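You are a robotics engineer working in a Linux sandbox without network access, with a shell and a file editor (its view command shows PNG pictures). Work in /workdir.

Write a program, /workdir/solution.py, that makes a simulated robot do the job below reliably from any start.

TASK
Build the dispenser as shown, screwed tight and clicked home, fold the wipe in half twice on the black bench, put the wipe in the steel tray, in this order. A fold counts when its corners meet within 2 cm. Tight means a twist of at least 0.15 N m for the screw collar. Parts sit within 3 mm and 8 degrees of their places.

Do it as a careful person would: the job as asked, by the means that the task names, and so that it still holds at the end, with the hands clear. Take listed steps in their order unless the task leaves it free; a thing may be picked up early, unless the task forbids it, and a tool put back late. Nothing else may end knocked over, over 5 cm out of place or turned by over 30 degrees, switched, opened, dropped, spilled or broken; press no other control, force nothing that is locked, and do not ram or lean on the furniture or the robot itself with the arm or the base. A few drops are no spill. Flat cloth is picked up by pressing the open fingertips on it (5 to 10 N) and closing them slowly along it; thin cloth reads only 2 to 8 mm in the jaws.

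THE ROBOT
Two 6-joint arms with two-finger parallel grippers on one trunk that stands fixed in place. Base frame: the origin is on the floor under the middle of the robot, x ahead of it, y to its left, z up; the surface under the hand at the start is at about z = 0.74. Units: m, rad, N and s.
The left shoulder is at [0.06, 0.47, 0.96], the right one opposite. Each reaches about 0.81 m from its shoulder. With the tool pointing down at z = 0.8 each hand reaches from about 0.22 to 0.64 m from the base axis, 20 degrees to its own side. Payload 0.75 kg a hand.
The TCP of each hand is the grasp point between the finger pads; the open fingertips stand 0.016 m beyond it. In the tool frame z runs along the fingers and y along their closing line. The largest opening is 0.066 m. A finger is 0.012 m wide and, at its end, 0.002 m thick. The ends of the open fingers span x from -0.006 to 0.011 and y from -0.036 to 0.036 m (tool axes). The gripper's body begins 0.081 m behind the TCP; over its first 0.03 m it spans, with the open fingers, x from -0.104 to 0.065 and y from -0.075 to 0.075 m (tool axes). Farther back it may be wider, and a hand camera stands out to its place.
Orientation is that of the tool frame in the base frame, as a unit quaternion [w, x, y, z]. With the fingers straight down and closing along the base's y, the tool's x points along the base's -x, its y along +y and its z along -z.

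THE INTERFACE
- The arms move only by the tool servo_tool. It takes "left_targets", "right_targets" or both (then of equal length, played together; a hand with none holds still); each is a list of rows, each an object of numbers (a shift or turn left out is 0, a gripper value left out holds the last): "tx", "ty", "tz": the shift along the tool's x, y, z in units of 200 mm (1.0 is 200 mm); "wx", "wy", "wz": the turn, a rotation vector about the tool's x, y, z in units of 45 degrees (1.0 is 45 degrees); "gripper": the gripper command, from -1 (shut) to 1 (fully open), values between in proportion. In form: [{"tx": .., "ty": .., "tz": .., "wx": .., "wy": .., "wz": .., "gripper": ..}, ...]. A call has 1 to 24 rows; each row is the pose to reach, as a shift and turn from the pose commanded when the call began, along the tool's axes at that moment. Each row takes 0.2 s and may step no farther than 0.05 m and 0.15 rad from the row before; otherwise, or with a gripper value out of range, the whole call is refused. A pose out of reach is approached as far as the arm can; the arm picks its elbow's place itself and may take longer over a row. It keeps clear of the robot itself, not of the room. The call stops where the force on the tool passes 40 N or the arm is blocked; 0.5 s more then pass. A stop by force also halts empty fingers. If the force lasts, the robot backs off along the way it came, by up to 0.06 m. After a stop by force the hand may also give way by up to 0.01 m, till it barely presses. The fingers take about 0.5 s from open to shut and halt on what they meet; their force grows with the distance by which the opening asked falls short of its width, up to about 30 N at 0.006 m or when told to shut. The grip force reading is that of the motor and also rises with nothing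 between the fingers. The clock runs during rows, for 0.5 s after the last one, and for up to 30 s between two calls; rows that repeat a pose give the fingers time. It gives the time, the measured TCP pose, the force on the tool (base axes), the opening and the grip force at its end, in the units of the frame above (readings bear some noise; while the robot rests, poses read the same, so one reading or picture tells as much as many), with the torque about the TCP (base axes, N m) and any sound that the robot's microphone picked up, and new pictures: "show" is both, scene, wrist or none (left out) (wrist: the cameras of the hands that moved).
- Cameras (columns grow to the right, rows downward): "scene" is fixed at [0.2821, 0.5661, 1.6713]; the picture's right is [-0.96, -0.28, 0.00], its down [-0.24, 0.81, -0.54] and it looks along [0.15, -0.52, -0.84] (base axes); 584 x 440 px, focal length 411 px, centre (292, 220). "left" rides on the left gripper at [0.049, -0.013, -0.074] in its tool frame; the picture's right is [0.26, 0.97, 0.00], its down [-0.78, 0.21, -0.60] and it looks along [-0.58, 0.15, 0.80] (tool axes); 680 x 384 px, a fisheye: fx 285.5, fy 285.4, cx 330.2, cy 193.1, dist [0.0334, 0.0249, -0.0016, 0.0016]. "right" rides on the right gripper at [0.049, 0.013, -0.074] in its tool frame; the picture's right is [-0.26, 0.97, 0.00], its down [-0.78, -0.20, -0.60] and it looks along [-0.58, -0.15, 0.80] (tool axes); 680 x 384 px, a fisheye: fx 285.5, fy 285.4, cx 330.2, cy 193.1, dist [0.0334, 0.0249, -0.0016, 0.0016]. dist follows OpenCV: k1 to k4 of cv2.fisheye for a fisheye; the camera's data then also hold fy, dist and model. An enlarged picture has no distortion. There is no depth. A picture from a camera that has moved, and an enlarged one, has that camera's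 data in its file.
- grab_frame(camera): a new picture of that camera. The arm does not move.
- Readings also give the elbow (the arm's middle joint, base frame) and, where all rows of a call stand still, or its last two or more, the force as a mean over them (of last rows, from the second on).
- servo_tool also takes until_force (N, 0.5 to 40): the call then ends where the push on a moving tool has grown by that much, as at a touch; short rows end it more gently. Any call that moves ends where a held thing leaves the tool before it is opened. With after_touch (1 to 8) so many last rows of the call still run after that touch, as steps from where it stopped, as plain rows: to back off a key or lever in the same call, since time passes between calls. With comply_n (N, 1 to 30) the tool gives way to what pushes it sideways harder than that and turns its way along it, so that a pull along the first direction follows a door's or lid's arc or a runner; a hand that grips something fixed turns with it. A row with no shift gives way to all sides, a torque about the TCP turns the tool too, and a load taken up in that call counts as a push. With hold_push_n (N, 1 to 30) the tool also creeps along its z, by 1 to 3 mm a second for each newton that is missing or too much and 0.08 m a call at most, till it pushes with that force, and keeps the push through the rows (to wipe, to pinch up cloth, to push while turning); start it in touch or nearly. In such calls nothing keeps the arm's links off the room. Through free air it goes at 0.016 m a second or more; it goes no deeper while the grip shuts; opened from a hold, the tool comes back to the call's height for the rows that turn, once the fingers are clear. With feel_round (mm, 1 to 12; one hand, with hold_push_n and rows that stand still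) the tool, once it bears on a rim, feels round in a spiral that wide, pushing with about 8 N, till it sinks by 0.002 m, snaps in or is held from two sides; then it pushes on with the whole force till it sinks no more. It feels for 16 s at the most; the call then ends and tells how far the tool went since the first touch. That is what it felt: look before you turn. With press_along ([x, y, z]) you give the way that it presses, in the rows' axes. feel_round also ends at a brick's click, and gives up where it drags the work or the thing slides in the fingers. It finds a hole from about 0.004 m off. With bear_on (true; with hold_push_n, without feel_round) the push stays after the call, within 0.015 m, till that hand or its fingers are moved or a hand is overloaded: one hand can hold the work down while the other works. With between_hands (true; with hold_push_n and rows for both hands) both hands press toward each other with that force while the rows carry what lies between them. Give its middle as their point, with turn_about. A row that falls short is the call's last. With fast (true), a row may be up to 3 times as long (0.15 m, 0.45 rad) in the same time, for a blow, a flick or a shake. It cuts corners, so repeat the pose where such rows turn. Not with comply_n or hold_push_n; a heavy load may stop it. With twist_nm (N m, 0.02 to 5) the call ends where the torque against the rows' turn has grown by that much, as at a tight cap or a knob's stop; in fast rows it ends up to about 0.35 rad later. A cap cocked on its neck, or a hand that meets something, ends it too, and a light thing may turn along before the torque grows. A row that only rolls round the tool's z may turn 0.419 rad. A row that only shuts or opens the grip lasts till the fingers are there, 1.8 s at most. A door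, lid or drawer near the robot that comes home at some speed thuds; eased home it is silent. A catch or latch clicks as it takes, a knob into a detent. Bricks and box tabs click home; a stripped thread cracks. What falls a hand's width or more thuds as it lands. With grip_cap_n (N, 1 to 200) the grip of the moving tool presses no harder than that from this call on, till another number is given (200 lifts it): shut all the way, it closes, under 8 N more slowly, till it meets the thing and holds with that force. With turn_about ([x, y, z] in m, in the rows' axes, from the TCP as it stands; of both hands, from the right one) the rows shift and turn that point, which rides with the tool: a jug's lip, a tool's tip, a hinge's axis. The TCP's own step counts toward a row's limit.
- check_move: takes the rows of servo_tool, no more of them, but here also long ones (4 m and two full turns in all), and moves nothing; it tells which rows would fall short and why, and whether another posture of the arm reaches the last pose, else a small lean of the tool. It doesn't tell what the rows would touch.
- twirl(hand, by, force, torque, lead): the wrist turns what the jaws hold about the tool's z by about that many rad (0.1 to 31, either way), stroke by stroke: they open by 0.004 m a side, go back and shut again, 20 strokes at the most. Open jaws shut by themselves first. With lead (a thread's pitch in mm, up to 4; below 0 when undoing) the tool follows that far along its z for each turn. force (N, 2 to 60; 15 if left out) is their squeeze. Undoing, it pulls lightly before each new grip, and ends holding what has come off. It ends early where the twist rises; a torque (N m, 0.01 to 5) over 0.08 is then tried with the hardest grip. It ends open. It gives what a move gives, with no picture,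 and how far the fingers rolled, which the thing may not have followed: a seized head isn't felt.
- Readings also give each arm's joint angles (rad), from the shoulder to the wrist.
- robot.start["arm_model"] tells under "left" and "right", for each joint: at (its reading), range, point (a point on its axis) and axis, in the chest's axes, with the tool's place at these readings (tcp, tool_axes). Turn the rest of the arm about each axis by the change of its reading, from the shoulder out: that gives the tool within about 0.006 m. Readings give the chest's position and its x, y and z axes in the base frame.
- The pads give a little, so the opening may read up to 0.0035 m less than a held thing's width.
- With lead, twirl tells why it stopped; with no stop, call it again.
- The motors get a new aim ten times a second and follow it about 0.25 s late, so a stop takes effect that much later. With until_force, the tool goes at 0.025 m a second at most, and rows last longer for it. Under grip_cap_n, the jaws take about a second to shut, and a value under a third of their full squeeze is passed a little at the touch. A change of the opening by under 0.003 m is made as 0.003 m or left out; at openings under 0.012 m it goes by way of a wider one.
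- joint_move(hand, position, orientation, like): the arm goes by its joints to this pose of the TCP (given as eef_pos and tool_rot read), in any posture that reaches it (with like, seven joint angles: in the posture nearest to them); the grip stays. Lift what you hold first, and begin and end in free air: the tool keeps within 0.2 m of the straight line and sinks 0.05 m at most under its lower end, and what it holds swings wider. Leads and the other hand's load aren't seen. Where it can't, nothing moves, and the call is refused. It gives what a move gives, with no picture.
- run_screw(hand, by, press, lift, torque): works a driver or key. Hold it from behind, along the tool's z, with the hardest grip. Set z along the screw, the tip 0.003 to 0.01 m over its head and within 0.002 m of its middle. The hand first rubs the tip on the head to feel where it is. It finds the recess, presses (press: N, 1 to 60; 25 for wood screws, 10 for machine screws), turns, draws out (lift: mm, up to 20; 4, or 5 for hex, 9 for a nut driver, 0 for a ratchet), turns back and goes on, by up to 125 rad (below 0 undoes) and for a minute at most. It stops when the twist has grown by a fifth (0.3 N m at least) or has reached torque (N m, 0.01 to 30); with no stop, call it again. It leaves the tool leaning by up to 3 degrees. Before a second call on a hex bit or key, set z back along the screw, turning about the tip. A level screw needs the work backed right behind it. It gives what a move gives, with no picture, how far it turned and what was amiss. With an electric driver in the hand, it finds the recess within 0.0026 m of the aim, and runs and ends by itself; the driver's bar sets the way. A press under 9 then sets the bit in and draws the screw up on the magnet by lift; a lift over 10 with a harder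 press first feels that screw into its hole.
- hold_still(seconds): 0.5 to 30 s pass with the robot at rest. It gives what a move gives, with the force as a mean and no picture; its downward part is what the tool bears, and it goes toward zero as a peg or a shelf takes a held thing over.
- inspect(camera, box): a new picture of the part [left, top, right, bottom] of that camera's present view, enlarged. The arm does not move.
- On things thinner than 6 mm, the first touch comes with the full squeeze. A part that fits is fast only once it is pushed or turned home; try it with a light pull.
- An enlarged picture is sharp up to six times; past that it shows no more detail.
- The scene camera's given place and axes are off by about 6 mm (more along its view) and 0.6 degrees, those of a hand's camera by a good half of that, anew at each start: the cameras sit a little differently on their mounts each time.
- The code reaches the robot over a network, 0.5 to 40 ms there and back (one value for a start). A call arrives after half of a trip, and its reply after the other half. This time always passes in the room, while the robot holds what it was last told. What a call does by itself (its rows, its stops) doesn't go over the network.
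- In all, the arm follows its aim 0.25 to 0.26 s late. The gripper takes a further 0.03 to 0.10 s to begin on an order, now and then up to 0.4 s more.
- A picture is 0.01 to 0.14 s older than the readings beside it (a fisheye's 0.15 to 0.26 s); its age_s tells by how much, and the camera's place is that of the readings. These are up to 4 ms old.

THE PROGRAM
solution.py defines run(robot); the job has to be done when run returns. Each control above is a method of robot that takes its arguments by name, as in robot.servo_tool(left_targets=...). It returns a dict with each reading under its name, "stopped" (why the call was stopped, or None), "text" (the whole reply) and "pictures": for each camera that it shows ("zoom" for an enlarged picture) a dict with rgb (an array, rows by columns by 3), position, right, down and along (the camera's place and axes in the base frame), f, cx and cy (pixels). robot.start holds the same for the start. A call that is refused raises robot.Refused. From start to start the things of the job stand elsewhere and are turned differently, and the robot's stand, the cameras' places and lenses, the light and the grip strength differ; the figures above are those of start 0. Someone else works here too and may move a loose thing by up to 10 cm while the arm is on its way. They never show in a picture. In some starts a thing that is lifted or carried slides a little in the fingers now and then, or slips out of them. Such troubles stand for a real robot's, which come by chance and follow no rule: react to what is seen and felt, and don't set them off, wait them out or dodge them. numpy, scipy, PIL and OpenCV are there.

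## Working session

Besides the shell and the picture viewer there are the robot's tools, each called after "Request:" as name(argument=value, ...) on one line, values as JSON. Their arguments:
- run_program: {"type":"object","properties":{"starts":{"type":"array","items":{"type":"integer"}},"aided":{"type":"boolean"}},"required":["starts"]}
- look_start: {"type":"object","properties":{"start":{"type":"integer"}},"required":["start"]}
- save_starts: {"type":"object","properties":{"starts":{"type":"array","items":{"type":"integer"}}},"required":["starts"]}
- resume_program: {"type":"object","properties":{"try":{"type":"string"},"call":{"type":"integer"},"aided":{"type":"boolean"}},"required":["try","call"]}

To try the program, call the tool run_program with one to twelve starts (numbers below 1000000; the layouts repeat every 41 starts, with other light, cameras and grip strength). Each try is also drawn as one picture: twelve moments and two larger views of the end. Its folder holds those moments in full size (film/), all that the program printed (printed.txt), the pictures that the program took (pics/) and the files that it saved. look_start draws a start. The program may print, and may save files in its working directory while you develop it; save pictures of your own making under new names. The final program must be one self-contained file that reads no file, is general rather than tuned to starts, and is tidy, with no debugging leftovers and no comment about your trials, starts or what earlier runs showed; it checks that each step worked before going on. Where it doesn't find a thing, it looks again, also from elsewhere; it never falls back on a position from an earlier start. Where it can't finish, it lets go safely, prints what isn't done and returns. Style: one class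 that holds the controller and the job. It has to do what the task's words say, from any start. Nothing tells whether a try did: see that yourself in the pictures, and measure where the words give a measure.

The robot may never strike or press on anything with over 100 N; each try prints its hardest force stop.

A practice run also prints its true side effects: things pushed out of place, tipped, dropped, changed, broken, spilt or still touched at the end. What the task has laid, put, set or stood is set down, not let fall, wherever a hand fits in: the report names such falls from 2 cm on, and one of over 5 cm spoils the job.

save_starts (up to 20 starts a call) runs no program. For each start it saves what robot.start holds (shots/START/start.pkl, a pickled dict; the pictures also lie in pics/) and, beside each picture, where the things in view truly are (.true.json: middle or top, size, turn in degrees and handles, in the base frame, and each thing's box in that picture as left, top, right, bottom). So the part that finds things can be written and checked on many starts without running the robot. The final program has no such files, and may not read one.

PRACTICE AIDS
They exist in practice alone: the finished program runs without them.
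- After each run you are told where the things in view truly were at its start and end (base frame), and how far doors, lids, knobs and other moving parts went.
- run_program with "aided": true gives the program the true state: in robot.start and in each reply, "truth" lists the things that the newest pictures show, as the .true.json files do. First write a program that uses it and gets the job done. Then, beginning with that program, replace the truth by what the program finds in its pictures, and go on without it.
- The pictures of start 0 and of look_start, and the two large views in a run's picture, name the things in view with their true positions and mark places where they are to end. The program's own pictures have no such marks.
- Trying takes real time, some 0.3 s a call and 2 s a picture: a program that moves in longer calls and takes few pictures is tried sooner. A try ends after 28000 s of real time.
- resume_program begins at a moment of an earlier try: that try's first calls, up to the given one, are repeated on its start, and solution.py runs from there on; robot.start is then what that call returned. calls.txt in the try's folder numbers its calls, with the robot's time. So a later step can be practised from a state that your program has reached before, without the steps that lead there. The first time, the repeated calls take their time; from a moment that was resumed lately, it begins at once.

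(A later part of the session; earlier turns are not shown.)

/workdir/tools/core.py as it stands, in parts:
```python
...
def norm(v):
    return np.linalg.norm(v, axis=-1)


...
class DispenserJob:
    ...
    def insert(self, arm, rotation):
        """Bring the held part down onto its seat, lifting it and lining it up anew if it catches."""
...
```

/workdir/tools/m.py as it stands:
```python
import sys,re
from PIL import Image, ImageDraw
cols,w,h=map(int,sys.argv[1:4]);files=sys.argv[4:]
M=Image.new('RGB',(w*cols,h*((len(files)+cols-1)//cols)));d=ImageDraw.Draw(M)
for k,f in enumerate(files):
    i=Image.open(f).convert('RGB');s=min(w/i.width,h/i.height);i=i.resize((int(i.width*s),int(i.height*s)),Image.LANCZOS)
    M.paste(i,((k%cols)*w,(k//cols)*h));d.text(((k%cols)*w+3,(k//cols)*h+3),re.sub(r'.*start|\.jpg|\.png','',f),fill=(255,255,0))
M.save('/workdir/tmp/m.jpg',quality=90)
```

Request:
run_program(starts=[0,3,5,9,18,7,8,10,12,4,15,2], aided=true)

```text
start 0: the program ran to its end; ended at 319 s after 194 calls; force stops 1, the hardest at 40 N; side effects: none; picture: runs/021_start0/film.png
truly, at the start (base frame, m): dispenser bottle middle [0.59, 0.209, 0.783], turned -68.0 degrees; dispenser pump middle [0.66, 0.358, 0.752], turned 157.0 degrees; travel lock sleeve middle [0.44, 0.381, 0.752], turned -84.0 degrees; screw collar middle [0.506, 0.38, 0.747], turned -166.0 degrees; pump dish middle [0.322, 0.244, 0.75], turned 137.0 degrees; dust cover middle [0.355, 0.378, 0.747], turned -147.0 degrees; wipe middle [0.456, -0.036, 0.74], its own corners [[0.306, 0.127, 0.741], [0.294, -0.175, 0.741], [0.597, -0.193, 0.741], [0.609, 0.11, 0.741]], 100% lying open; black bench top [0.602, 0.0, 0.74], turned -90.0 degrees; tray top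 [0.46, -0.335, 0.744], turned -90.0 degrees; steel tray middle [0.46, -0.335, 0.751], turned -90.0 degrees; pump stand middle [0.585, 0.39, 0.779], turned -90.0 degrees
truly, at the end (base frame, m): dispenser bottle middle [0.59, 0.209, 0.783], turned -68.0 degrees; dispenser pump middle [0.66, 0.358, 0.752], turned 157.0 degrees; travel lock sleeve middle [0.44, 0.381, 0.752], turned -84.0 degrees; screw collar middle [0.506, 0.38, 0.747], turned -166.0 degrees; pump dish middle [0.322, 0.244, 0.75], turned 137.0 degrees; dust cover middle [0.355, 0.378, 0.747], turned -147.0 degrees; wipe middle [0.463, -0.34, 0.756], its own corners [[0.542, -0.405, 0.755], [0.533, -0.404, 0.745], [0.53, -0.39, 0.747], [0.518, -0.39, 0.764]], 21% lying open; black bench top [0.602, 0.0, 0.74], turned -90.0 degrees; tray top [0.46, -0.335, 0.744], turned -90.0 degrees; steel tray middle [0.46, -0.335, 0.751], turned -90.0 degrees; pump stand middle [0.585, 0.39, 0.779], turned -90.0 degrees

start 3: the program ran to its end; ended at 328 s after 193 calls; force stops 1, the hardest at 41 N; side effects: none; picture: runs/021_start3/film.png
truly, at the start (base frame, m): dispenser bottle middle [0.486, 0.415, 0.783], turned -89.0 degrees; dispenser pump middle [0.337, 0.498, 0.752], turned -64.0 degrees; travel lock sleeve middle [0.341, 0.177, 0.752], turned 51.0 degrees; screw collar middle [0.372, 0.236, 0.747], turned 82.0 degrees; pump dish middle [0.353, 0.363, 0.75], turned -86.0 degrees; dust cover middle [0.573, 0.193, 0.747], turned -78.0 degrees; wipe middle [0.487, -0.019, 0.74], its own corners [[0.327, 0.135, 0.741], [0.334, -0.167, 0.741], [0.637, -0.167, 0.741], [0.631, 0.136, 0.741]], 100% lying open; black bench top [0.602, 0.0, 0.74], turned -90.0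 degrees; tray top [0.46, -0.335, 0.744], turned -90.0 degrees; steel tray middle [0.46, -0.335, 0.751], turned -90.0 degrees; pump stand middle [0.585, 0.39, 0.779], turned -90.0 degrees
truly, at the end (base frame, m): dispenser bottle middle [0.486, 0.415, 0.783], turned -89.0 degrees; dispenser pump middle [0.337, 0.498, 0.752], turned -64.0 degrees; travel lock sleeve middle [0.341, 0.177, 0.752], turned 51.0 degrees; screw collar middle [0.372, 0.236, 0.747], turned 82.0 degrees; pump dish middle [0.353, 0.363, 0.75], turned -86.0 degrees; dust cover middle [0.573, 0.193, 0.747], turned -78.0 degrees; wipe middle [0.411, -0.29, 0.757], its own corners [[0.562, -0.414, 0.76], [0.431, -0.254, 0.744], [0.317, -0.178, 0.744], [0.324, -0.28, 0.761]], 36% lying open; steel tray middle [0.46, -0.335, 0.751], turned -90.0 degrees; pump stand middle [0.585, 0.39, 0.779], turned -90.0 degrees

start 5: the program ran to its end; ended at 317 s after 188 calls; force stops 0; side effects: none; picture: runs/021_start5/film.png
truly, at the start (base frame, m): dispenser bottle middle [0.329, 0.372, 0.783], turned -122.0 degrees; dispenser pump middle [0.407, 0.229, 0.752], turned 114.0 degrees; travel lock sleeve middle [0.506, 0.435, 0.752], turned -59.0 degrees; screw collar middle [0.55, 0.349, 0.747], turned -7.0 degrees; pump dish middle [0.59, 0.232, 0.75], turned -10.0 degrees; dust cover middle [0.525, 0.525, 0.747], turned 112.0 degrees; wipe middle [0.513, 0.013, 0.74], its own corners [[0.36, 0.174, 0.741], [0.353, -0.129, 0.741], [0.657, -0.141, 0.741], [0.663, 0.161, 0.741]], 100% lying open; black bench top [0.602, 0.05, 0.74], turned -90.0 degrees; tray top [0.46, -0.285, 0.744], turned -90.0 degrees; pump stand middle [0.585, 0.44, 0.779], turned -90.0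 degrees; steel tray middle [0.46, -0.285, 0.751], turned -90.0 degrees; dispenser leaflet middle [0.79, 0.221, 0.873], turned -92.0 degrees
truly, at the end (base frame, m): dispenser bottle middle [0.329, 0.372, 0.783], turned -122.0 degrees; dispenser pump middle [0.407, 0.229, 0.752], turned 114.0 degrees; travel lock sleeve middle [0.506, 0.435, 0.752], turned -59.0 degrees; screw collar middle [0.55, 0.349, 0.747], turned -7.0 degrees; dust cover middle [0.525, 0.525, 0.747], turned 112.0 degrees; wipe middle [0.532, -0.014, 0.746], its own corners [[0.488, -0.108, 0.759], [0.49, -0.12, 0.741], [0.523, -0.091, 0.741], [0.55, 0.044, 0.753]], 28% lying open; black bench top [0.602, 0.05, 0.74], turned -90.0 degrees; tray top [0.46, -0.285, 0.744], turned -90.0 degrees; pump stand middle [0.585, 0.44, 0.779], turned -90.0 degrees; steel tray middle [0.46, -0.285, 0.751], turned -90.0 degrees

start 9: the program ran to its end; ended at 312 s after 181 calls; force stops 0; side effects: none; picture: runs/021_start9/film.png
truly, at the start (base frame, m): dispenser bottle middle [0.397, 0.437, 0.783], turned 77.0 degrees; dispenser pump middle [0.647, 0.467, 0.752], turned 177.0 degrees; travel lock sleeve middle [0.374, 0.291, 0.752], turned 113.0 degrees; screw collar middle [0.312, 0.255, 0.747], turned -141.0 degrees; pump dish middle [0.508, 0.481, 0.75], turned 61.0 degrees; dust cover middle [0.586, 0.316, 0.747], turned 7.0 degrees; wipe middle [0.446, 0.039, 0.74], its own corners [[0.303, 0.209, 0.741], [0.277, -0.092, 0.741], [0.579, -0.124, 0.741], [0.606, 0.177, 0.741]], 100% lying open; black bench top [0.602, 0.05, 0.74], turned -90.0 degrees; tray top [0.46, -0.285, 0.744], turned -90.0 degrees; pump stand middle [0.585, 0.44, 0.779], turned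 -90.0 degrees; steel tray middle [0.46, -0.285, 0.751], turned -90.0 degrees
truly, at the end (base frame, m): dispenser bottle middle [0.397, 0.437, 0.783], turned 77.0 degrees; dispenser pump middle [0.647, 0.467, 0.752], turned 177.0 degrees; travel lock sleeve middle [0.374, 0.291, 0.752], turned 113.0 degrees; screw collar middle [0.312, 0.255, 0.747], turned -141.0 degrees; pump dish middle [0.508, 0.481, 0.75], turned 61.0 degrees; wipe middle [0.473, -0.222, 0.757], its own corners [[0.526, -0.355, 0.761], [0.523, -0.361, 0.746], [0.449, -0.174, 0.741], [0.451, -0.108, 0.756]], 32% lying open; black bench top [0.602, 0.05, 0.74], turned -90.0 degrees; tray top [0.46, -0.285, 0.744], turned -90.0 degrees; steel tray middle [0.46, -0.285, 0.751], turned -90.0 degrees; pump stand middle [0.585, 0.44, 0.779], turned -90.0 degrees

start 18: the program ran to its end; ended at 286 s after 169 calls; force stops 1, the hardest at 40 N; side effects: none; picture: runs/021_start18/film.png
truly, at the start (base frame, m): dispenser bottle middle [0.322, 0.257, 0.783], turned -172.0 degrees; dispenser pump middle [0.417, 0.465, 0.752], turned -24.0 degrees; travel lock sleeve middle [0.468, 0.361, 0.752], turned -152.0 degrees; screw collar middle [0.563, 0.26, 0.747], turned 20.0 degrees; pump dish middle [0.317, 0.403, 0.75], turned -162.0 degrees; dust cover middle [0.545, 0.352, 0.747], turned -69.0 degrees; wipe middle [0.458, 0.003, 0.74], its own corners [[0.298, 0.157, 0.741], [0.304, -0.145, 0.741], [0.608, -0.145, 0.741], [0.602, 0.158, 0.741]], 100% lying open; black bench top [0.552, 0.05, 0.74], turned -90.0 degrees; tray top [0.41, -0.285, 0.744], turned -90.0 degrees; pump stand middle [0.535, 0.44, 0.779], turned -90.0 degrees; steel tray middle [0.41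, -0.285, 0.751], turned -90.0 degrees
truly, at the end (base frame, m): dispenser bottle middle [0.322, 0.257, 0.783], turned -172.0 degrees; dispenser pump middle [0.417, 0.465, 0.752], turned -24.0 degrees; travel lock sleeve middle [0.468, 0.361, 0.752], turned -152.0 degrees; screw collar middle [0.563, 0.26, 0.747], turned 20.0 degrees; pump dish middle [0.317, 0.403, 0.75], turned -162.0 degrees; dust cover middle [0.545, 0.352, 0.747], turned -69.0 degrees; wipe middle [0.357, 0.128, 0.748], its own corners [[0.264, 0.149, 0.741], [0.29, 0.127, 0.748], [0.392, 0.082, 0.759], [0.273, 0.162, 0.741]], 24% lying open; black bench top [0.552, 0.05, 0.74], turned -90.0 degrees; tray top [0.41, -0.285, 0.744], turned -90.0 degrees; pump stand middle [0.535, 0.44, 0.779], turned -90.0 degrees; steel tray middle [0.41, -0.285, 0.751], turned -90.0 degrees
old);T=j.places['tray'].pose[:3,3]
                                                                                    ^^^^^^^^^
AttributeError: 'types.SimpleNamespace' object has no attribute 'hold'

start 7: the program ran to its end; ended at 324 s after 190 calls; force stops 1, the hardest at 40 N; side effects: none; picture: runs/021_start7/film.png
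truly, at the start (base frame, m): dispenser bottle middle [0.395, 0.34, 0.783], turned 103.0 degrees; dispenser pump middle [0.371, 0.183, 0.752], turned -102.0 degrees; travel lock sleeve middle [0.324, 0.355, 0.752], turned -128.0 degrees; screw collar middle [0.312, 0.417, 0.747], turned -87.0 degrees; pump dish middle [0.549, 0.177, 0.75], turned -178.0 degrees; dust cover middle [0.549, 0.258, 0.747], turned 163.0 degrees; wipe middle [0.426, -0.006, 0.74], its own corners [[0.261, 0.143, 0.741], [0.277, -0.159, 0.741], [0.581, -0.149, 0.741], [0.565, 0.153, 0.741]], 100% lying open; black bench top [0.602, 0.0, 0.74], turned -90.0 degrees; tray top [0.46, -0.335, 0.744], turned -90.0 degrees; pump stand middle [0.585, 0.39, 0.779], turned -90.0 degrees; steel tray middle [0.46, -0.335, 0.751], turned -90.0 degrees
truly, at the end (base frame, m): dispenser bottle middle [0.395, 0.34, 0.783], turned 103.0 degrees; dispenser pump middle [0.371, 0.183, 0.752], turned -102.0 degrees; travel lock sleeve middle [0.324, 0.355, 0.752], turned -128.0 degrees; screw collar middle [0.312, 0.417, 0.747], turned -87.0 degrees; pump dish middle [0.549, 0.177, 0.75], turned -178.0 degrees; dust cover middle [0.549, 0.258, 0.747], turned 163.0 degrees; wipe middle [0.441, -0.236, 0.759], its own corners [[0.391, -0.151, 0.744], [0.348, -0.215, 0.758], [0.512, -0.393, 0.745], [0.374, -0.159, 0.741]], 32% lying open; black bench top [0.602, 0.0, 0.74], turned -90.0 degrees; tray top [0.46, -0.335, 0.744], turned -90.0 degrees; steel tray middle [0.46, -0.335, 0.751], turned -90.0 degrees; pump stand middle [0.585, 0.39, 0.779], turned -90.0 degrees

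start 8: the program ran to its end; ended at 220 s after 112 calls; force stops 0; side effects: none; picture: runs/021_start8/film.png
truly, at the start (base frame, m): dispenser bottle middle [0.318, 0.523, 0.783], turned 151.0 degrees; dispenser pump middle [0.603, 0.219, 0.752], turned 102.0 degrees; travel lock sleeve middle [0.605, 0.166, 0.752], turned 161.0 degrees; screw collar middle [0.308, 0.219, 0.747], turned 142.0 degrees; pump dish middle [0.623, 0.351, 0.75], turned -85.0 degrees; dust cover middle [0.41, 0.448, 0.747], turned 9.0 degrees; wipe middle [0.386, 0.023, 0.74], its own corners [[0.211, 0.16, 0.741], [0.248, -0.14, 0.741], [0.551, -0.109, 0.741], [0.513, 0.192, 0.741]], 100% lying open; black bench top [0.552, 0.05, 0.74], turned -90.0 degrees; tray top [0.41, -0.285, 0.744], turned -90.0 degrees; steel tray middle [0.41, -0.285, 0.751], turned -90.0 degrees; pump stand middle [0.535, 0.44, 0.779], turned -90.0 degrees
truly, at the end (base frame, m): dispenser bottle middle [0.318, 0.523, 0.783], turned 151.0 degrees; dispenser pump middle [0.603, 0.219, 0.752], turned 102.0 degrees; travel lock sleeve middle [0.605, 0.166, 0.752], turned 161.0 degrees; screw collar middle [0.308, 0.219, 0.747], turned 142.0 degrees; pump dish middle [0.623, 0.351, 0.75], turned -85.0 degrees; dust cover middle [0.41, 0.448, 0.747], turned 9.0 degrees; wipe middle [0.441, -0.089, 0.751], its own corners [[0.352, 0.005, 0.741], [0.487, -0.063, 0.741], [0.535, -0.018, 0.75], [0.493, -0.079, 0.741]], 26% lying open; black bench top [0.552, 0.05, 0.74], turned -90.0 degrees; tray top [0.41, -0.285, 0.744], turned -90.0 degrees; pump stand middle [0.535, 0.44, 0.779], turned -90.0 degrees; steel tray middle [0.41, -0.285, 0.751], turned -90.0 degrees
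PLAN',plan.cost,mm(plan.result));j.fold(plan)
                                                                     ^^^^^^^^^^^
AttributeError: 'types.SimpleNamespace' object has no attribute 'result'

start 10: the program ran to its end; ended at 309 s after 179 calls; force stops 0; side effects: none; picture: runs/021_start10/film.png
truly, at the start (base frame, m): dispenser bottle middle [0.302, 0.476, 0.783], turned 58.0 degrees; dispenser pump middle [0.441, 0.232, 0.752], turned 129.0 degrees; travel lock sleeve middle [0.688, 0.432, 0.752], turned -8.0 degrees; screw collar middle [0.253, 0.224, 0.747], turned -118.0 degrees; pump dish middle [0.345, 0.222, 0.75], turned 172.0 degrees; dust cover middle [0.289, 0.317, 0.747], turned -14.0 degrees; wipe middle [0.459, 0.009, 0.74], its own corners [[0.304, 0.168, 0.741], [0.3, -0.134, 0.741], [0.604, -0.144, 0.741], [0.608, 0.159, 0.741]], 100% lying open; black bench top [0.552, 0.05, 0.74], turned -90.0 degrees; tray top [0.41, -0.285, 0.744], turned -90.0 degrees; pump stand middle [0.535, 0.44, 0.779], turned -90.0 degrees; steel tray middle [0.41, -0.285, 0.751], turned -90.0 degrees
truly, at the end (base frame, m): dispenser pump middle [0.441, 0.232, 0.752], turned 129.0 degrees; screw collar middle [0.253, 0.224, 0.747], turned -118.0 degrees; pump dish middle [0.345, 0.222, 0.75], turned 172.0 degrees; dust cover middle [0.289, 0.317, 0.747], turned -14.0 degrees; wipe middle [0.382, -0.204, 0.757], its own corners [[0.474, -0.375, 0.754], [0.419, -0.169, 0.76], [0.46, -0.105, 0.741], [0.258, -0.215, 0.741]], 38% lying open; black bench top [0.552, 0.05, 0.74], turned -90.0 degrees; tray top [0.41, -0.285, 0.744], turned -90.0 degrees; pump stand middle [0.535, 0.44, 0.779], turned -90.0 degrees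; steel tray middle [0.41, -0.285, 0.751], turned -90.0 degrees

start 12: the program ran to its end; ended at 222 s after 113 calls; force stops 0; side effects: none; picture: runs/021_start12/film.png
truly, at the start (base frame, m): dispenser bottle middle [0.494, 0.25, 0.783], turned -178.0 degrees; dispenser pump middle [0.303, 0.319, 0.752], turned 6.0 degrees; travel lock sleeve middle [0.71, 0.486, 0.752], turned -83.0 degrees; screw collar middle [0.389, 0.546, 0.747], turned -62.0 degrees; pump dish middle [0.483, 0.534, 0.75], turned -106.0 degrees; dust cover middle [0.359, 0.46, 0.747], turned 134.0 degrees; wipe middle [0.375, 0.014, 0.74], its own corners [[0.203, 0.154, 0.741], [0.235, -0.147, 0.741], [0.537, -0.121, 0.741], [0.505, 0.18, 0.741]], 100% lying open; black bench top [0.552, 0.05, 0.74], turned -90.0 degrees; tray top [0.41, -0.285, 0.744], turned -90.0 degrees; pump stand middle [0.535, 0.44, 0.779], turned -90.0 degrees; steel tray middle [0.41, -0.285, 0.751], turned -90.0 degrees; dispenser leaflet middle [0.75, 0.123, 0.873], turned -95.0 degrees
truly, at the end (base frame, m): dispenser bottle middle [0.494, 0.25, 0.783], turned -178.0 degrees; dispenser pump middle [0.303, 0.319, 0.752], turned 6.0 degrees; travel lock sleeve middle [0.71, 0.486, 0.752], turned -83.0 degrees; screw collar middle [0.389, 0.546, 0.747], turned -62.0 degrees; pump dish middle [0.483, 0.534, 0.75], turned -106.0 degrees; dust cover middle [0.359, 0.46, 0.747], turned 134.0 degrees; wipe middle [0.439, -0.087, 0.75], its own corners [[0.362, 0.047, 0.741], [0.495, -0.081, 0.741], [0.52, -0.068, 0.754], [0.526, -0.141, 0.741]], 31% lying open; black bench top [0.552, 0.05, 0.74], turned -90.0 degrees; tray top [0.41, -0.285, 0.744], turned -90.0 degrees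; pump stand middle [0.535, 0.44, 0.779], turned -90.0 degrees; steel tray middle [0.41, -0.285, 0.751], turned -90.0 degrees
PLAN',plan.cost,mm(plan.result));j.fold(plan)
                                                                     ^^^^^^^^^^^
AttributeError: 'types.SimpleNamespace' object has no attribute 'result'

start 4: the program ran to its end; ended at 322 s after 183 calls; force stops 0; side effects: none; picture: runs/021_start4/film.png
truly, at the start (base frame, m): dispenser bottle middle [0.492, 0.53, 0.783], turned 21.0 degrees; dispenser pump middle [0.382, 0.297, 0.752], turned -46.0 degrees; travel lock sleeve middle [0.38, 0.53, 0.752], turned 78.0 degrees; screw collar middle [0.569, 0.282, 0.747], turned 9.0 degrees; pump dish middle [0.301, 0.178, 0.75], turned -119.0 degrees; dust cover middle [0.444, 0.419, 0.747], turned -100.0 degrees; wipe middle [0.448, -0.021, 0.74], its own corners [[0.285, 0.129, 0.741], [0.298, -0.173, 0.741], [0.601, -0.166, 0.741], [0.589, 0.137, 0.741]], 100% lying open; black bench top [0.552, 0.0, 0.74], turned -90.0 degrees; tray top [0.41, -0.335, 0.744], turned -90.0 degrees; pump stand middle [0.535, 0.39, 0.779], turned -90.0 degrees; steel tray middle [0.41, -0.335, 0.751], turned -90.0 degrees
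truly, at the end (base frame, m): dispenser bottle middle [0.492, 0.53, 0.783], turned 21.0 degrees; dispenser pump middle [0.382, 0.297, 0.752], turned -46.0 degrees; travel lock sleeve middle [0.38, 0.53, 0.752], turned 78.0 degrees; screw collar middle [0.569, 0.282, 0.747], turned 9.0 degrees; pump dish middle [0.301, 0.178, 0.75], turned -119.0 degrees; dust cover middle [0.444, 0.419, 0.747], turned -100.0 degrees; wipe middle [0.4, -0.282, 0.756], its own corners [[0.478, -0.199, 0.741], [0.462, -0.395, 0.747], [0.471, -0.406, 0.745], [0.422, -0.157, 0.741]], 33% lying open; black bench top [0.552, 0.0, 0.74], turned -90.0 degrees; tray top [0.41, -0.335, 0.744], turned -90.0 degrees; steel tray middle [0.41, -0.335, 0.751], turned -90.0 degrees; pump stand middle [0.535, 0.39, 0.779], turned -90.0 degrees

start 15: the program ran to its end; ended at 329 s after 189 calls; force stops 0; side effects: none; picture: runs/021_start15/film.png
truly, at the start (base frame, m): dispenser bottle middle [0.579, 0.497, 0.783], turned 72.0 degrees; dispenser pump middle [0.358, 0.175, 0.752], turned -93.0 degrees; travel lock sleeve middle [0.395, 0.313, 0.752], turned 155.0 degrees; screw collar middle [0.314, 0.348, 0.747], turned 137.0 degrees; pump dish middle [0.576, 0.187, 0.75], turned -76.0 degrees; dust cover middle [0.688, 0.386, 0.747], turned -114.0 degrees; wipe middle [0.466, -0.054, 0.74], its own corners [[0.3, 0.093, 0.741], [0.319, -0.209, 0.741], [0.622, -0.195, 0.741], [0.603, 0.107, 0.741]], 100% lying open; black bench top [0.602, 0.0, 0.74], turned -90.0 degrees; steel tray middle [0.46, -0.335, 0.751], turned -90.0 degrees; pump stand middle [0.585, 0.39, 0.779], turned -90.0 degrees
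truly, at the end (base frame, m): dispenser bottle middle [0.579, 0.497, 0.783], turned 72.0 degrees; dispenser pump middle [0.358, 0.175, 0.752], turned -93.0 degrees; travel lock sleeve middle [0.395, 0.313, 0.752], turned 155.0 degrees; screw collar middle [0.314, 0.348, 0.747], turned 137.0 degrees; pump dish middle [0.576, 0.187, 0.75], turned -76.0 degrees; dust cover middle [0.688, 0.386, 0.747], turned -114.0 degrees; wipe middle [0.431, -0.286, 0.759], its own corners [[0.529, -0.412, 0.748], [0.513, -0.406, 0.745], [0.318, -0.238, 0.749], [0.324, -0.279, 0.76]], 32% lying open; black bench top [0.602, 0.0, 0.74], turned -90.0 degrees; steel tray middle [0.46, -0.335, 0.751], turned -90.0 degrees; pump stand middle [0.585, 0.39, 0.779], turned -90.0 degrees

start 2: the program ran to its end; ended at 205 s after 115 calls; force stops 0; side effects: none; picture: runs/021_start2/film.png
truly, at the start (base frame, m): dispenser bottle middle [0.442, 0.377, 0.783], turned 32.0 degrees; dispenser pump middle [0.581, 0.506, 0.752], turned 17.0 degrees; travel lock sleeve middle [0.431, 0.303, 0.752], turned -151.0 degrees; screw collar middle [0.703, 0.188, 0.747], turned -161.0 degrees; pump dish middle [0.419, 0.2, 0.75], turned -87.0 degrees; dust cover middle [0.746, 0.503, 0.747], turned 3.0 degrees; wipe middle [0.5, -0.026, 0.74], its own corners [[0.323, 0.108, 0.741], [0.365, -0.192, 0.741], [0.667, -0.155, 0.741], [0.625, 0.145, 0.741]], 100% lying open; black bench top [0.652, 0.0, 0.74], turned -90.0 degrees; tray top [0.51, -0.335, 0.744], turned -90.0 degrees; pump stand middle [0.635, 0.39, 0.779], turned -90.0 degrees
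truly, at the end (base frame, m): dispenser bottle middle [0.442, 0.377, 0.783], turned 32.0 degrees; dispenser pump middle [0.581, 0.506, 0.752], turned 17.0 degrees; travel lock sleeve middle [0.431, 0.303, 0.752], turned -151.0 degrees; screw collar middle [0.703, 0.188, 0.747], turned -161.0 degrees; pump dish middle [0.419, 0.2, 0.75], turned -87.0 degrees; dust cover middle [0.746, 0.503, 0.747], turned 3.0 degrees; wipe middle [0.441, -0.007, 0.743], its own corners [[0.326, 0.114, 0.741], [0.348, -0.151, 0.741], [0.368, -0.132, 0.741], [0.44, 0.161, 0.741]], 55% lying open; black bench top [0.652, 0.0, 0.74], turned -90.0 degrees; tray top [0.51, -0.335, 0.744], turned -90.0 degrees; steel tray middle [0.51, -0.335, 0.751], turned -90.0 degrees; pump stand middle [0.635, 0.39, 0.779], turned -90.0 degrees
PLAN',plan.cost,mm(plan.result));j.fold(plan)
                                                                     ^^^^^^^^^^^
AttributeError: 'types.SimpleNamespace' object has no attribute 'result'
```

```bash
cd /workdir; cat > tools/cl.py <<'E'
import re,sys,glob,numpy as np
def nums(l): return np.array([[int(x) for x in m.split()] for m in re.findall(r'\((-?\d+ -?\d+ -?\d+)\)',l)],float)
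def f(a):return str(np.round(a).astype(int).tolist()).replace(', ',',').replace('],[','|').replace('[','').replace(']','')
def logs(run):
    for d in sorted(glob.glob(f'/workdir/runs/{run}_start*'),key=lambda d:int(d.split('start')[1])):
        yield d.split('start')[1],open(d+'/log.txt').read().split('\n')
def get(L,key):return [l for l in L if key in l]
E
cat > tmp/d3.py <<'E'
import sys;sys.path.insert(0,'tools')
from cl import *
for s,L in logs(sys.argv[1]):
    P=nums(get(L,'PLAN')[0]);ex=P[3]-P[0];ex/=np.linalg.norm(ex);ey=P[0]-P[1];ey/=np.linalg.norm(ey);B=np.array([ex,ey,[0,0,1]]);o=P[:2].mean(0)
    c=lambda t:(nums(get(L,'WIPE '+t)[0])-o)@B.T
    z=np.argsort(c('stop0')[:,2]);lo=sorted(z[:2],key=lambda i:-c('stop2')[i,1]);hi=sorted(z[2:],key=lambda i:-c('stop2')[i,1])
    print(s,get(L,'VARIANT')[0].split()[3:],'W',get(L,'TIPS shut')[0].split()[-2:],get(L,'TIPS down')[0].split()[-2:],'low',*[f(c(t)[lo,0]) for t in('stop1','stop2','stop4')],'END low',f(c('FOLD')[lo,:2]),'up',f(c('FOLD')[hi]),'tips',f((nums(get(L,'TIPS down')[0])-o)@B.T))
E
python tmp/d3.py 021 | tr -d "'"; grep -h '!!' runs/021_start*/log.txt | grep -v 'left the tool' | cut -c1-150; python tools/m.py 6 280 220 $(for s in 0 2 3 4 5 7 8 9 10 12 15 18; do ls runs/021_start$s/t*_FOLD.jpg | head -1; done) $(for s in 0 3 4 5 7 9 10 15 18; do ls runs/021_start$s/t*_FOLD.jpg | tail -1; done)
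```

```text
0 [1, 0, 0.0120] W [1.8, 2.5] [1.4, 1.4] low -24,-47 41,25 43,25 END low 44,152|25,-149 up 28,147,1|13,-144,1 tips 54,131,16|43,-129,17
2 [0.5000, 1, 0] W [1.6, 1.3] [1.6, 1.3] low 33,-44 94,29 92,20 END low 92,188|20,-106 up -22,140,1|0,-124,1 tips 27,112,32|27,-114,28
3 [0, 0, 0.0120] W [1.8, 1.4] [1.8, 1.4] low 22,-55 91,32 93,32 END low 95,180|27,-114 up -4,154,4|3,-138,1 tips 19,130,19|19,-132,17
4 [1, 1, 0] W [3.5, 4.7] [1.5, 1.3] low -14,-48 53,28 54,30 END low 54,153|30,-148 up 13,145,1|16,-143,1 tips 28,132,34|58,-128,33
5 [0.5000, 0, 0.0120] W [1.9, 2.2] [1.9, 2.2] low -21,-16 78,42 78,42 END low 78,153|42,-147 up 3,140,2|41,-153,1 tips 21,135,19|62,-133,19
7 [0.5000, 1, 0.0120] W [1.5, 1.9] [1.5, 1.9] low -21,-39 55,43 55,42 END low 55,138|42,-164 up 8,130,1|60,-154,15 tips 30,118,35|68,-130,34
8 [1, 0, 0] W [0.0000, 1.5] [0.0000, 1.5] low -34,100 69,103 66,104 END low 64,137|104,-22 up -9,124,10|57,122,1 tips 18,-129,20|21,132,21
9 [1, 1, 0.0120] W [4.2, 1.9] [1.1, 1.9] low -11,-39 60,53 63,53 END low 63,143|53,-160 up 10,145,9|-4,-133,1 tips 29,128,33|30,-125,34
10 [0, 0, 0] W [1.9, 2.4] [1.7, 2.2] low 3,-31 46,45 47,47 END low 46,136|47,-166 up 14,145,1|7,-139,1 tips 20,130,21|18,-130,16
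12 [0.5000, 0, 0] W [0.0000, 2.3] [0.0000, 2.3] low -42,88 58,68 61,68 END low 62,135|66,-49 up 82,199,1|35,144,14 tips 18,-119,21|56,139,19
15 [0, 1, 0] W [1.5, 1.5] [1.5, 1.2] low -3,-51 52,31 54,32 END low 54,159|32,-143 up 5,152,1|6,-143,2 tips 24,138,30|57,-132,32
18 [0, 1, 0.0120] W [1.7, 1.7] [1.7, 1.7] low -5,-39 45,19 46,21 END low 46,164|21,-138 up 54,163,1|2,-129,1 tips 70,147,33|47,-124,29
124 223s   !! servo_tool right hand out of reach, approached as far as the arm can: row 3 (row 3: joint 2 at its end (1 is at the shoulder); short by 
125 224s   !! servo_tool right hand out of reach, approached as far as the arm can: row 1 (row 1: joint 2 at its end (1 is at the shoulder); short by 
126 224s   !! servo_tool right hand out of reach, approached as far as the arm can: row 1 (row 1: joint 2 at its end (1 is at the shoulder); short by 
127 225s   !! servo_tool right hand out of reach, approached as far as the arm can: row 1 (row 1: joint 2 at its end (1 is at the shoulder); short by 
128 226s   !! servo_tool right hand out of reach, approached as far as the arm can: row 1 (row 1: joint 2 at its end (1 is at the shoulder); short by 
129 227s   !! servo_tool right hand out of reach, approached as far as the arm can: row 1 (row 1: joint 2 at its end (1 is at the shoulder); short by 
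130 227s   !! servo_tool right hand out of reach, approached as far as the arm can: row 1 (row 1: joint 2 at its end (1 is at the shoulder); short by 
131 228s   !! servo_tool right hand out of reach, approached as far as the arm can: row 1 (row 1: joint 2 at its end (1 is at the shoulder); short by 
132 229s   !! servo_tool right hand out of reach, approached as far as the arm can: row 1 (row 1: joint 2 at its end (1 is at the shoulder); short by 
135 234s   !! servo_tool stopped in row 11 (left hand): the force on the tool passed its limit at 40 N (the readings are from after the stop); the com
131 246s   !! servo_tool stopped in row 9 (right hand): the force on the tool passed its limit at 40 N (the readings are from after the stop); the com
123 226s   !! servo_tool right hand out of reach, approached as far as the arm can: row 4 (row 4: joint 2 at its end (1 is at the shoulder); short by 
124 227s   !! servo_tool right hand out of reach, approached as far as the arm can: row 1 (row 1: joint 2 at its end (1 is at the shoulder); short by 
125 227s   !! servo_tool right hand out of reach, approached as far as the arm can: row 1 (row 1: joint 2 at its end (1 is at the shoulder); short by 
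126 228s   !! servo_tool right hand out of reach, approached as far as the arm can: row 1 (row 1: joint 2 at its end (1 is at the shoulder); short by 
127 229s   !! servo_tool right hand out of reach, approached as far as the arm can: row 1 (row 1: joint 2 at its end (1 is at the shoulder); short by 
128 230s   !! servo_tool right hand out of reach, approached as far as the arm can: row 1 (row 1: joint 2 at its end (1 is at the shoulder); short by 
129 230s   !! servo_tool right hand out of reach, approached as far as the arm can: row 1 (row 1: joint 2 at its end (1 is at the shoulder); short by 
130 231s   !! servo_tool right hand out of reach, approached as far as the arm can: row 1 (row 1: joint 2 at its end (1 is at the shoulder); short by 
131 232s   !! servo_tool right hand out of reach, approached as far as the arm can: row 1 (row 1: joint 2 at its end (1 is at the shoulder); short by 
132 233s   !! servo_tool right hand out of reach, approached as far as the arm can: row 2 (row 2: joint 2 at its end (1 is at the shoulder); short by 
133 234s   !! servo_tool right hand out of reach, approached as far as the arm can: row 2 (row 2: joint 2 at its end (1 is at the shoulder); short by 
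134 238s   !! servo_tool stopped in row 10 (left hand): the force on the tool passed its limit at 41 N (the readings are from after the stop); the com
139 254s   !! servo_tool left hand out of reach, approached as far as the arm can: row 7 (row 7: joint 2 at its end (1 is at the shoulder); short by 0
131 235s   !! servo_tool stopped in row 9 (left hand): the force on the tool passed its limit at 40 N (the readings are from after the stop); the comm
```

View /workdir/tmp/m.jpg

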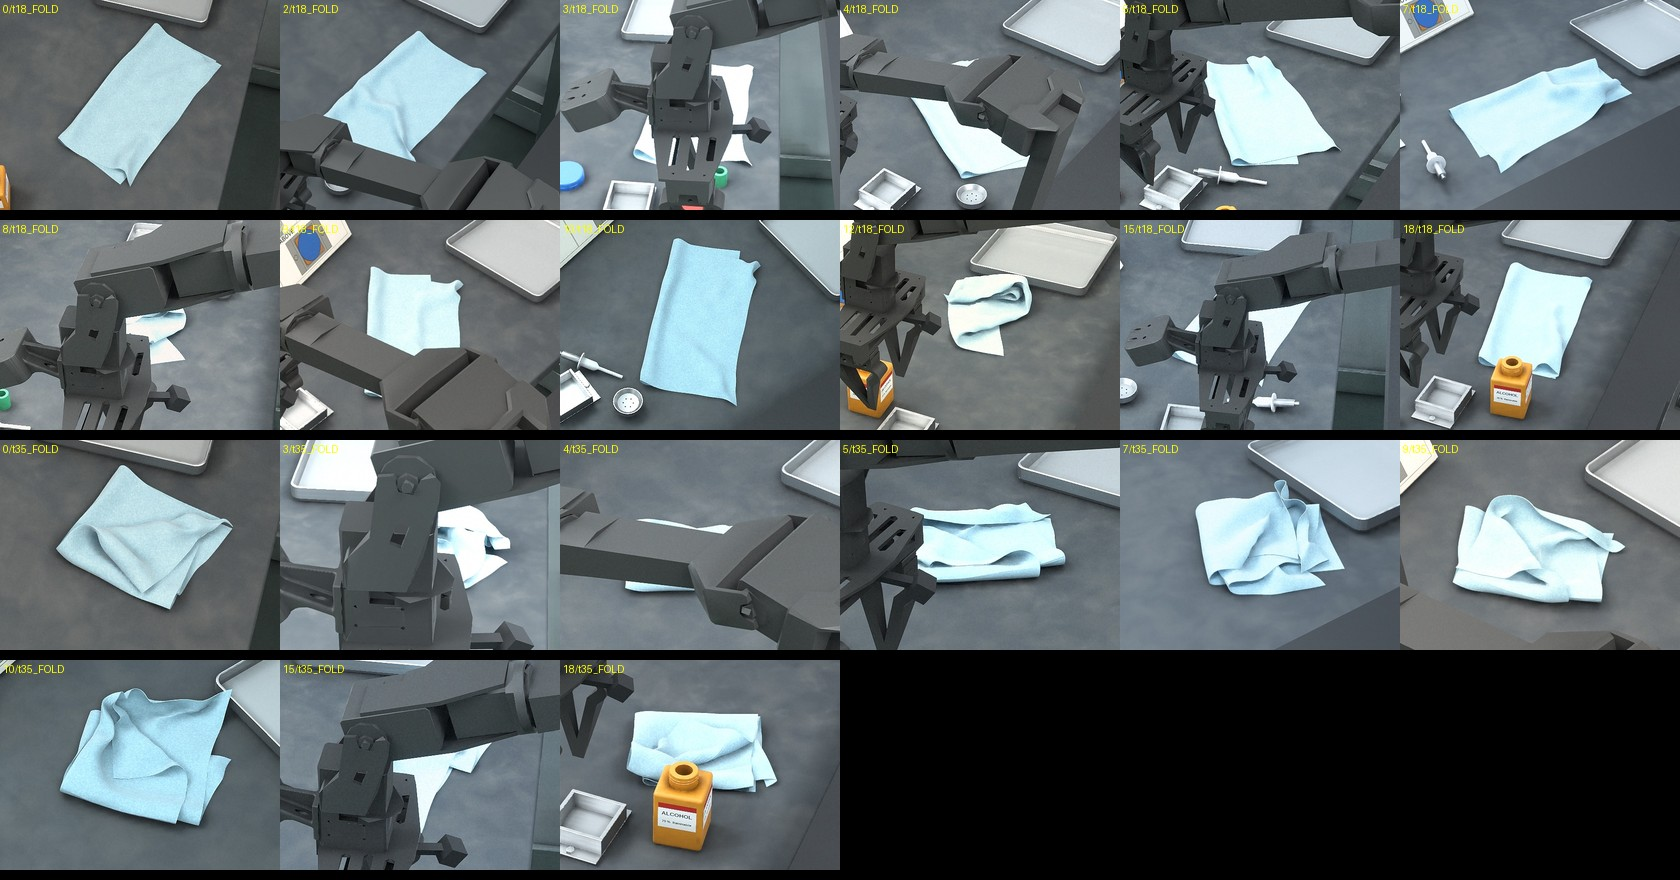

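```bash
cd /workdir; sed -n '/SAVED fold1/,/SAVED fold2/p' runs/021_start0/log.txt | grep -v anchor | awk '!/out of reach/ || n++<2' | cut -c1-230 | head -40; sed -n '/PLAN/,/TIPS held/p' runs/021_start8/log.txt | cut -c1-200 | head -14
```

```text
113 203s SAVED fold1
113 203s PLAN 11.2142 ((303 -160 0) (446 -208 0) (492 -59 0) (348 -17 0))
116 210s stance left [0.412 0.098 0.74 ] yaw -73.3498 lean (0.2000 -0.6700) seen [1.1 2.8]
117 212s settle [-2.2 -1.7] 1.3739
118 213s settle [ 0.1 -0.4] 0.7492
120 216s touch left [ 1.2 -1.4  3.3] [ 1.1 -1.1  3.2] roll -0.0006 [ 2.6 -1.8  8.1]
123 222s stance right [0.511 0.075 0.74 ] yaw 42.0216 lean (0.5200 0.4700) seen [15.3  7.2]
124 223s   !! servo_tool right hand out of reach, approached as far as the arm can: row 3 (row 3: joint 2 at its end (1 is at the shoulder); short by 0.006 m and 0.0 rad)
124 223s settle [8.6 8. ] -2.4654
125 224s   !! servo_tool right hand out of reach, approached as far as the arm can: row 1 (row 1: joint 2 at its end (1 is at the shoulder); short by 0.006 m and 0.0 rad)
125 224s settle [7.5 7.1] -1.7187
126 224s settle [6.6 7.2] -2.5547
127 225s settle [4.6 8.7] 0.2792
128 226s settle [4.4 8.5] -0.0487
129 227s settle [3.8 7.7] -0.4050
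130 227s settle [3.5 8. ] 1.7346
133 230s touch right [-4.6 -7.5  9.5] [ -7.1 -10.8   3.5] roll -0.0052 [3.6 1.7 6.8]
134 231s touch right [ -7.1 -10.8   3.5] [ -7.2 -11.1   3.5] roll -0.0055 [11.  14.9  7. ]
134 231s TIPS set ((406 108 7) (527 75 7)) WIDTH 65.9 65.9
135 234s   !! servo_tool stopped in row 11 (left hand): the force on the tool passed its limit at 40 N (the readings are from after the stop); the commanded pose is now the measured one
136 236s TIPS shut ((398 98 6) (530 62 7)) WIDTH 1.8 0.0000
139 239s TIPS held ((398 90 39) (524 52 37)) WIDTH 1.8 0.0000
140 239s WIPE held ((394 114 33) (303 -157 1) (314 -164 1) (399 95 33)) 0.7830 0.4900 #21
141 239s WIPE held ((394 114 33) (303 -157 1) (314 -164 1) (399 95 33)) 0.7830 0.4900 #22
141 239s excess -0.0311
142 242s TIPS stop0 ((388 32 95) (516 -2 94)) WIDTH 1.8 0.0000
143 242s WIPE stop0 ((371 49 97) (303 -158 1) (314 -166 1) (385 36 92)) 0.8410 0.4300 {} #23
144 244s TIPS stop1 ((363 -35 115) (489 -73 104)) WIDTH 1.8 0.0000
145 244s WIPE stop1 ((341 -25 111) (303 -159 1) (314 -166 1) (358 -33 110)) 0.8590 0.3400 {} #24
146 246s TIPS stop2 ((343 -88 92) (472 -127 91)) WIDTH 1.8 0.0000
147 246s WIPE stop2 ((320 -86 89) (303 -159 1) (314 -166 1) (338 -89 87)) 0.8350 0.3100 {} #25
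148 248s TIPS stop3 ((330 -124 56) (459 -165 50)) WIDTH 1.8 0.0000
149 248s WIPE stop3 ((307 -127 54) (303 -159 1) (314 -166 1) (325 -126 51)) 0.7990 0.2700 {} #26
151 248s target [ 0.305 -0.158  0.74 ] False
153 250s target [ 0.447 -0.206  0.74 ] [-5.7 -9.3]
154 252s TIPS down ((325 -142 17) (449 -196 23)) WIDTH 1.8 0.0000
155 252s WIPE down ((303 -142 22) (305 -168 1) (319 -175 1) (319 -145 14)) 0.7860 0.2600 #29
156 252s WIPE down ((303 -142 22) (305 -168 1) (319 -175 1) (319 -145 14)) 0.7860 0.2600 #30
157 252s WIPE down ((303 -142 22) (305 -168 1) (319 -175 1) (319 -145 14)) 0.7860 0.2600 {} #31
159 255s TIPS laid ((320 -129 57) (454 -198 67)) WIDTH 50.0 50.0
59 116s PLAN 20.9431 ((548 -44 0) (334 170 0) (232 67 0) (446 -147 0))
63 150s stance left [0.498 0.165 0.74 ] yaw -129.1793 lean (-0.0000 -0.0000) seen [2.9 5.5]
64 152s settle [-0.3  0.8] 0.3159
66 154s touch left [ 0.1  0.6 -0. ] [ 0.1  0.6 -0.1] roll -0.0059 [-2.   1.6  8.9]
70 162s stance right [ 0.528 -0.099  0.74 ] yaw 153.5480 lean (0.2700 -0.1300) seen [1.6 0. ]
71 164s settle [ 1.8 -0.5] 0.4443
72 165s settle [-0.2  0.2] -1.1774
74 168s touch right [-1.2  1.3 -1.8] [-3.7  2.8 -2.6] roll -0.0031 [-8.  -9.4  8.3]
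74 168s TIPS set ((502 174 0) (528 -94 -1)) WIDTH 66.0 66.0
75 179s TIPS shut ((502 173 0) (524 -90 -1)) WIDTH 0.0000 1.5
76 181s TIPS held ((491 173 28) (513 -90 28)) WIDTH 0.0000 1.5
    plan=j.plan_second_fold(j.wipe,cloud);j.note('PLAN',plan.cost,mm(plan.result));j.fold(plan)
                                                                     ^^^^^^^^^^^
AttributeError: 'types.SimpleNamespace' object has no attribute 'result'
```

```bash
cd /workdir; python tools/m.py 6 290 250 $(for s in 0 9 10; do ls runs/021_start$s/t{21,22,24,26,29,30,31,32,33}_*.jpg; done) runs/021_start8/t0[134]*.jpg
```

```text
(no output)
```

View /workdir/tmp/m.jpg

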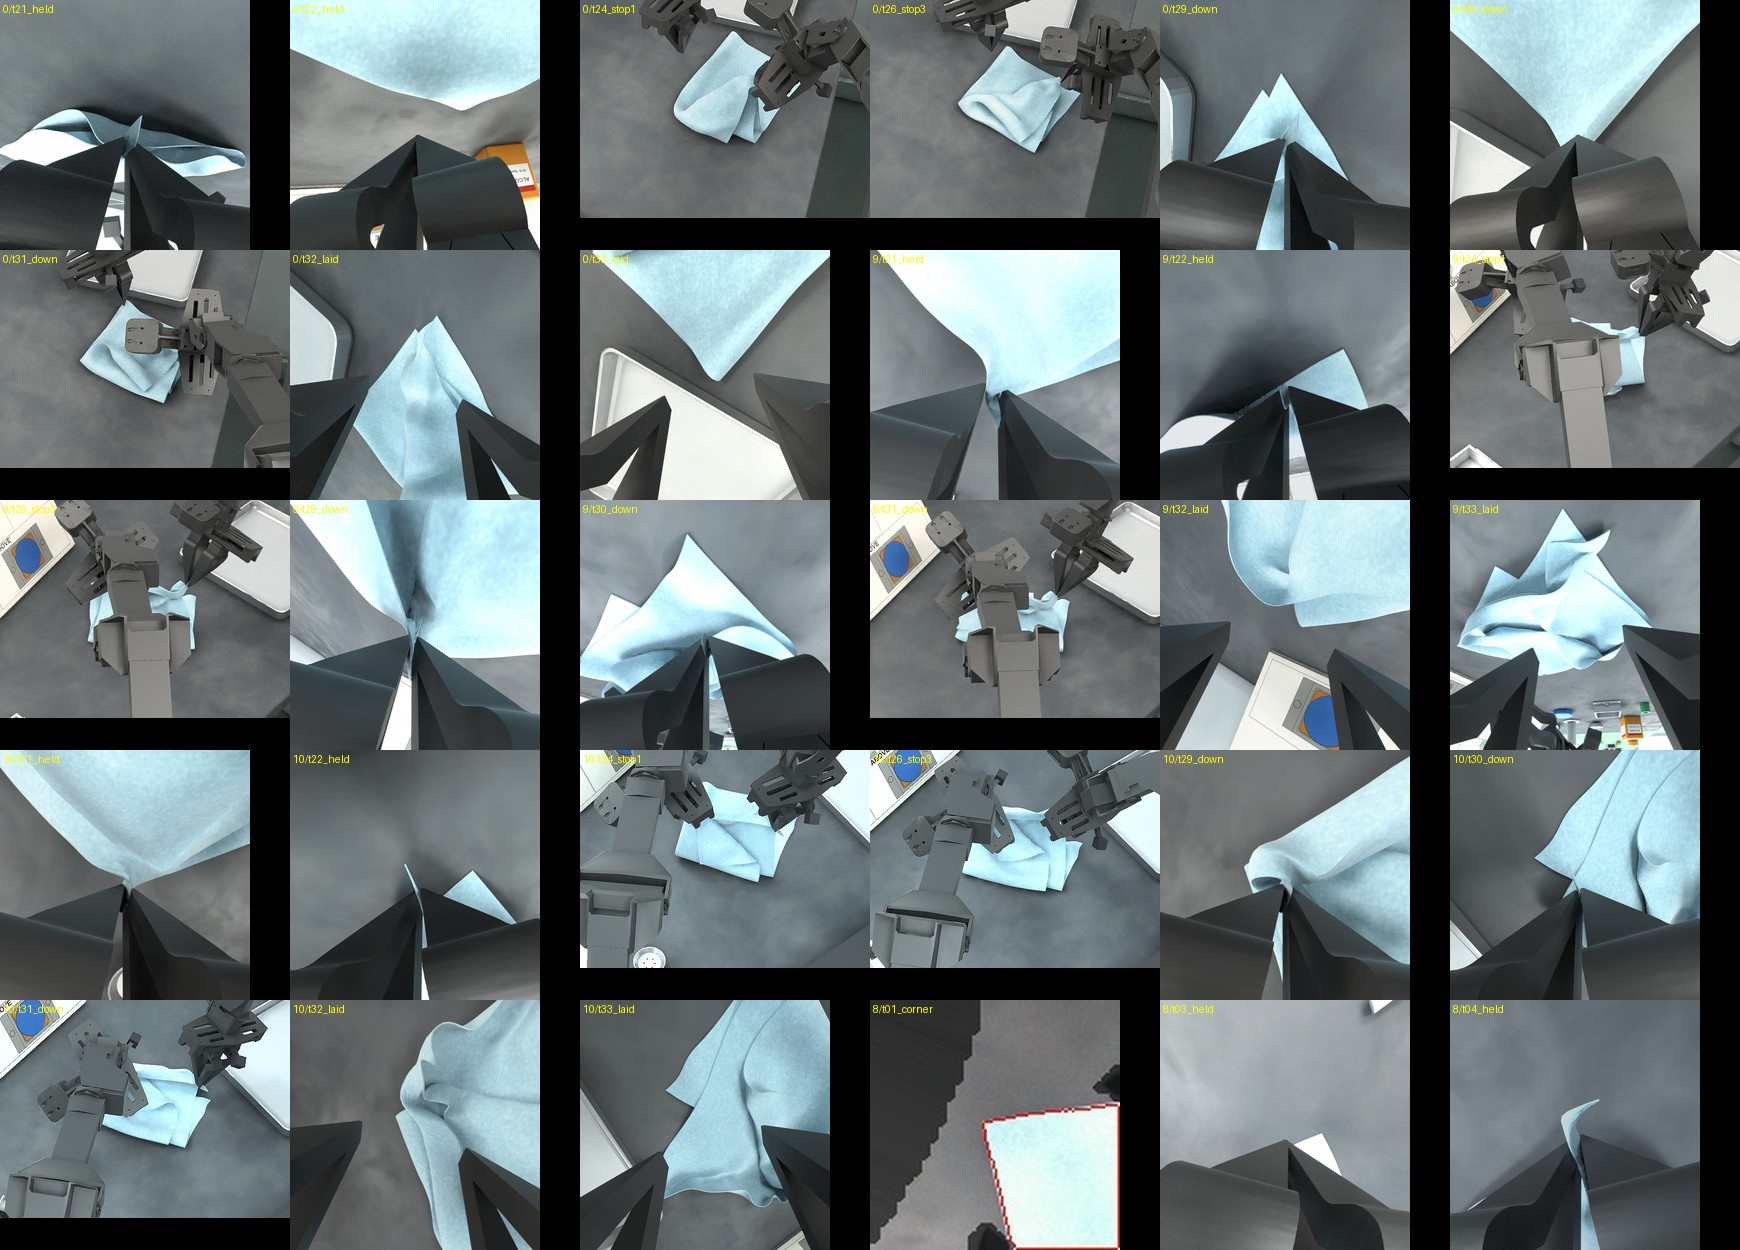

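```bash
cd /workdir; grep -E 'WIPE (FOLD|END|top|held)' runs/021_start0/log.txt | tail -4 | cut -c1-120; python tools/m.py 5 340 300 runs/021_start0/t{35,37,38,39,40}_*.jpg $(for s in 3 2; do ls runs/021_start$s/t0[5-9]_*.jpg; done)
```

```text
174 278s WIPE FOLD ((301 -159 10) (301 -163 1) (317 -173 1) (320 -150 12)) 0.7860 0.2700 {} #35
183 295s WIPE held ((312 -151 55) (320 -151 34) (328 -149 39) (338 -143 51)) 0.8060 0.2200 #37
187 305s WIPE top ((401 -280 244) (400 -276 217) (395 -268 221) (385 -257 239)) 0.9910 0.1300 {} #38
194 319s WIPE END ((542 -405 15) (533 -404 5) (530 -390 7) (518 -390 24)) 0.7870 0.2100 {} #40
```

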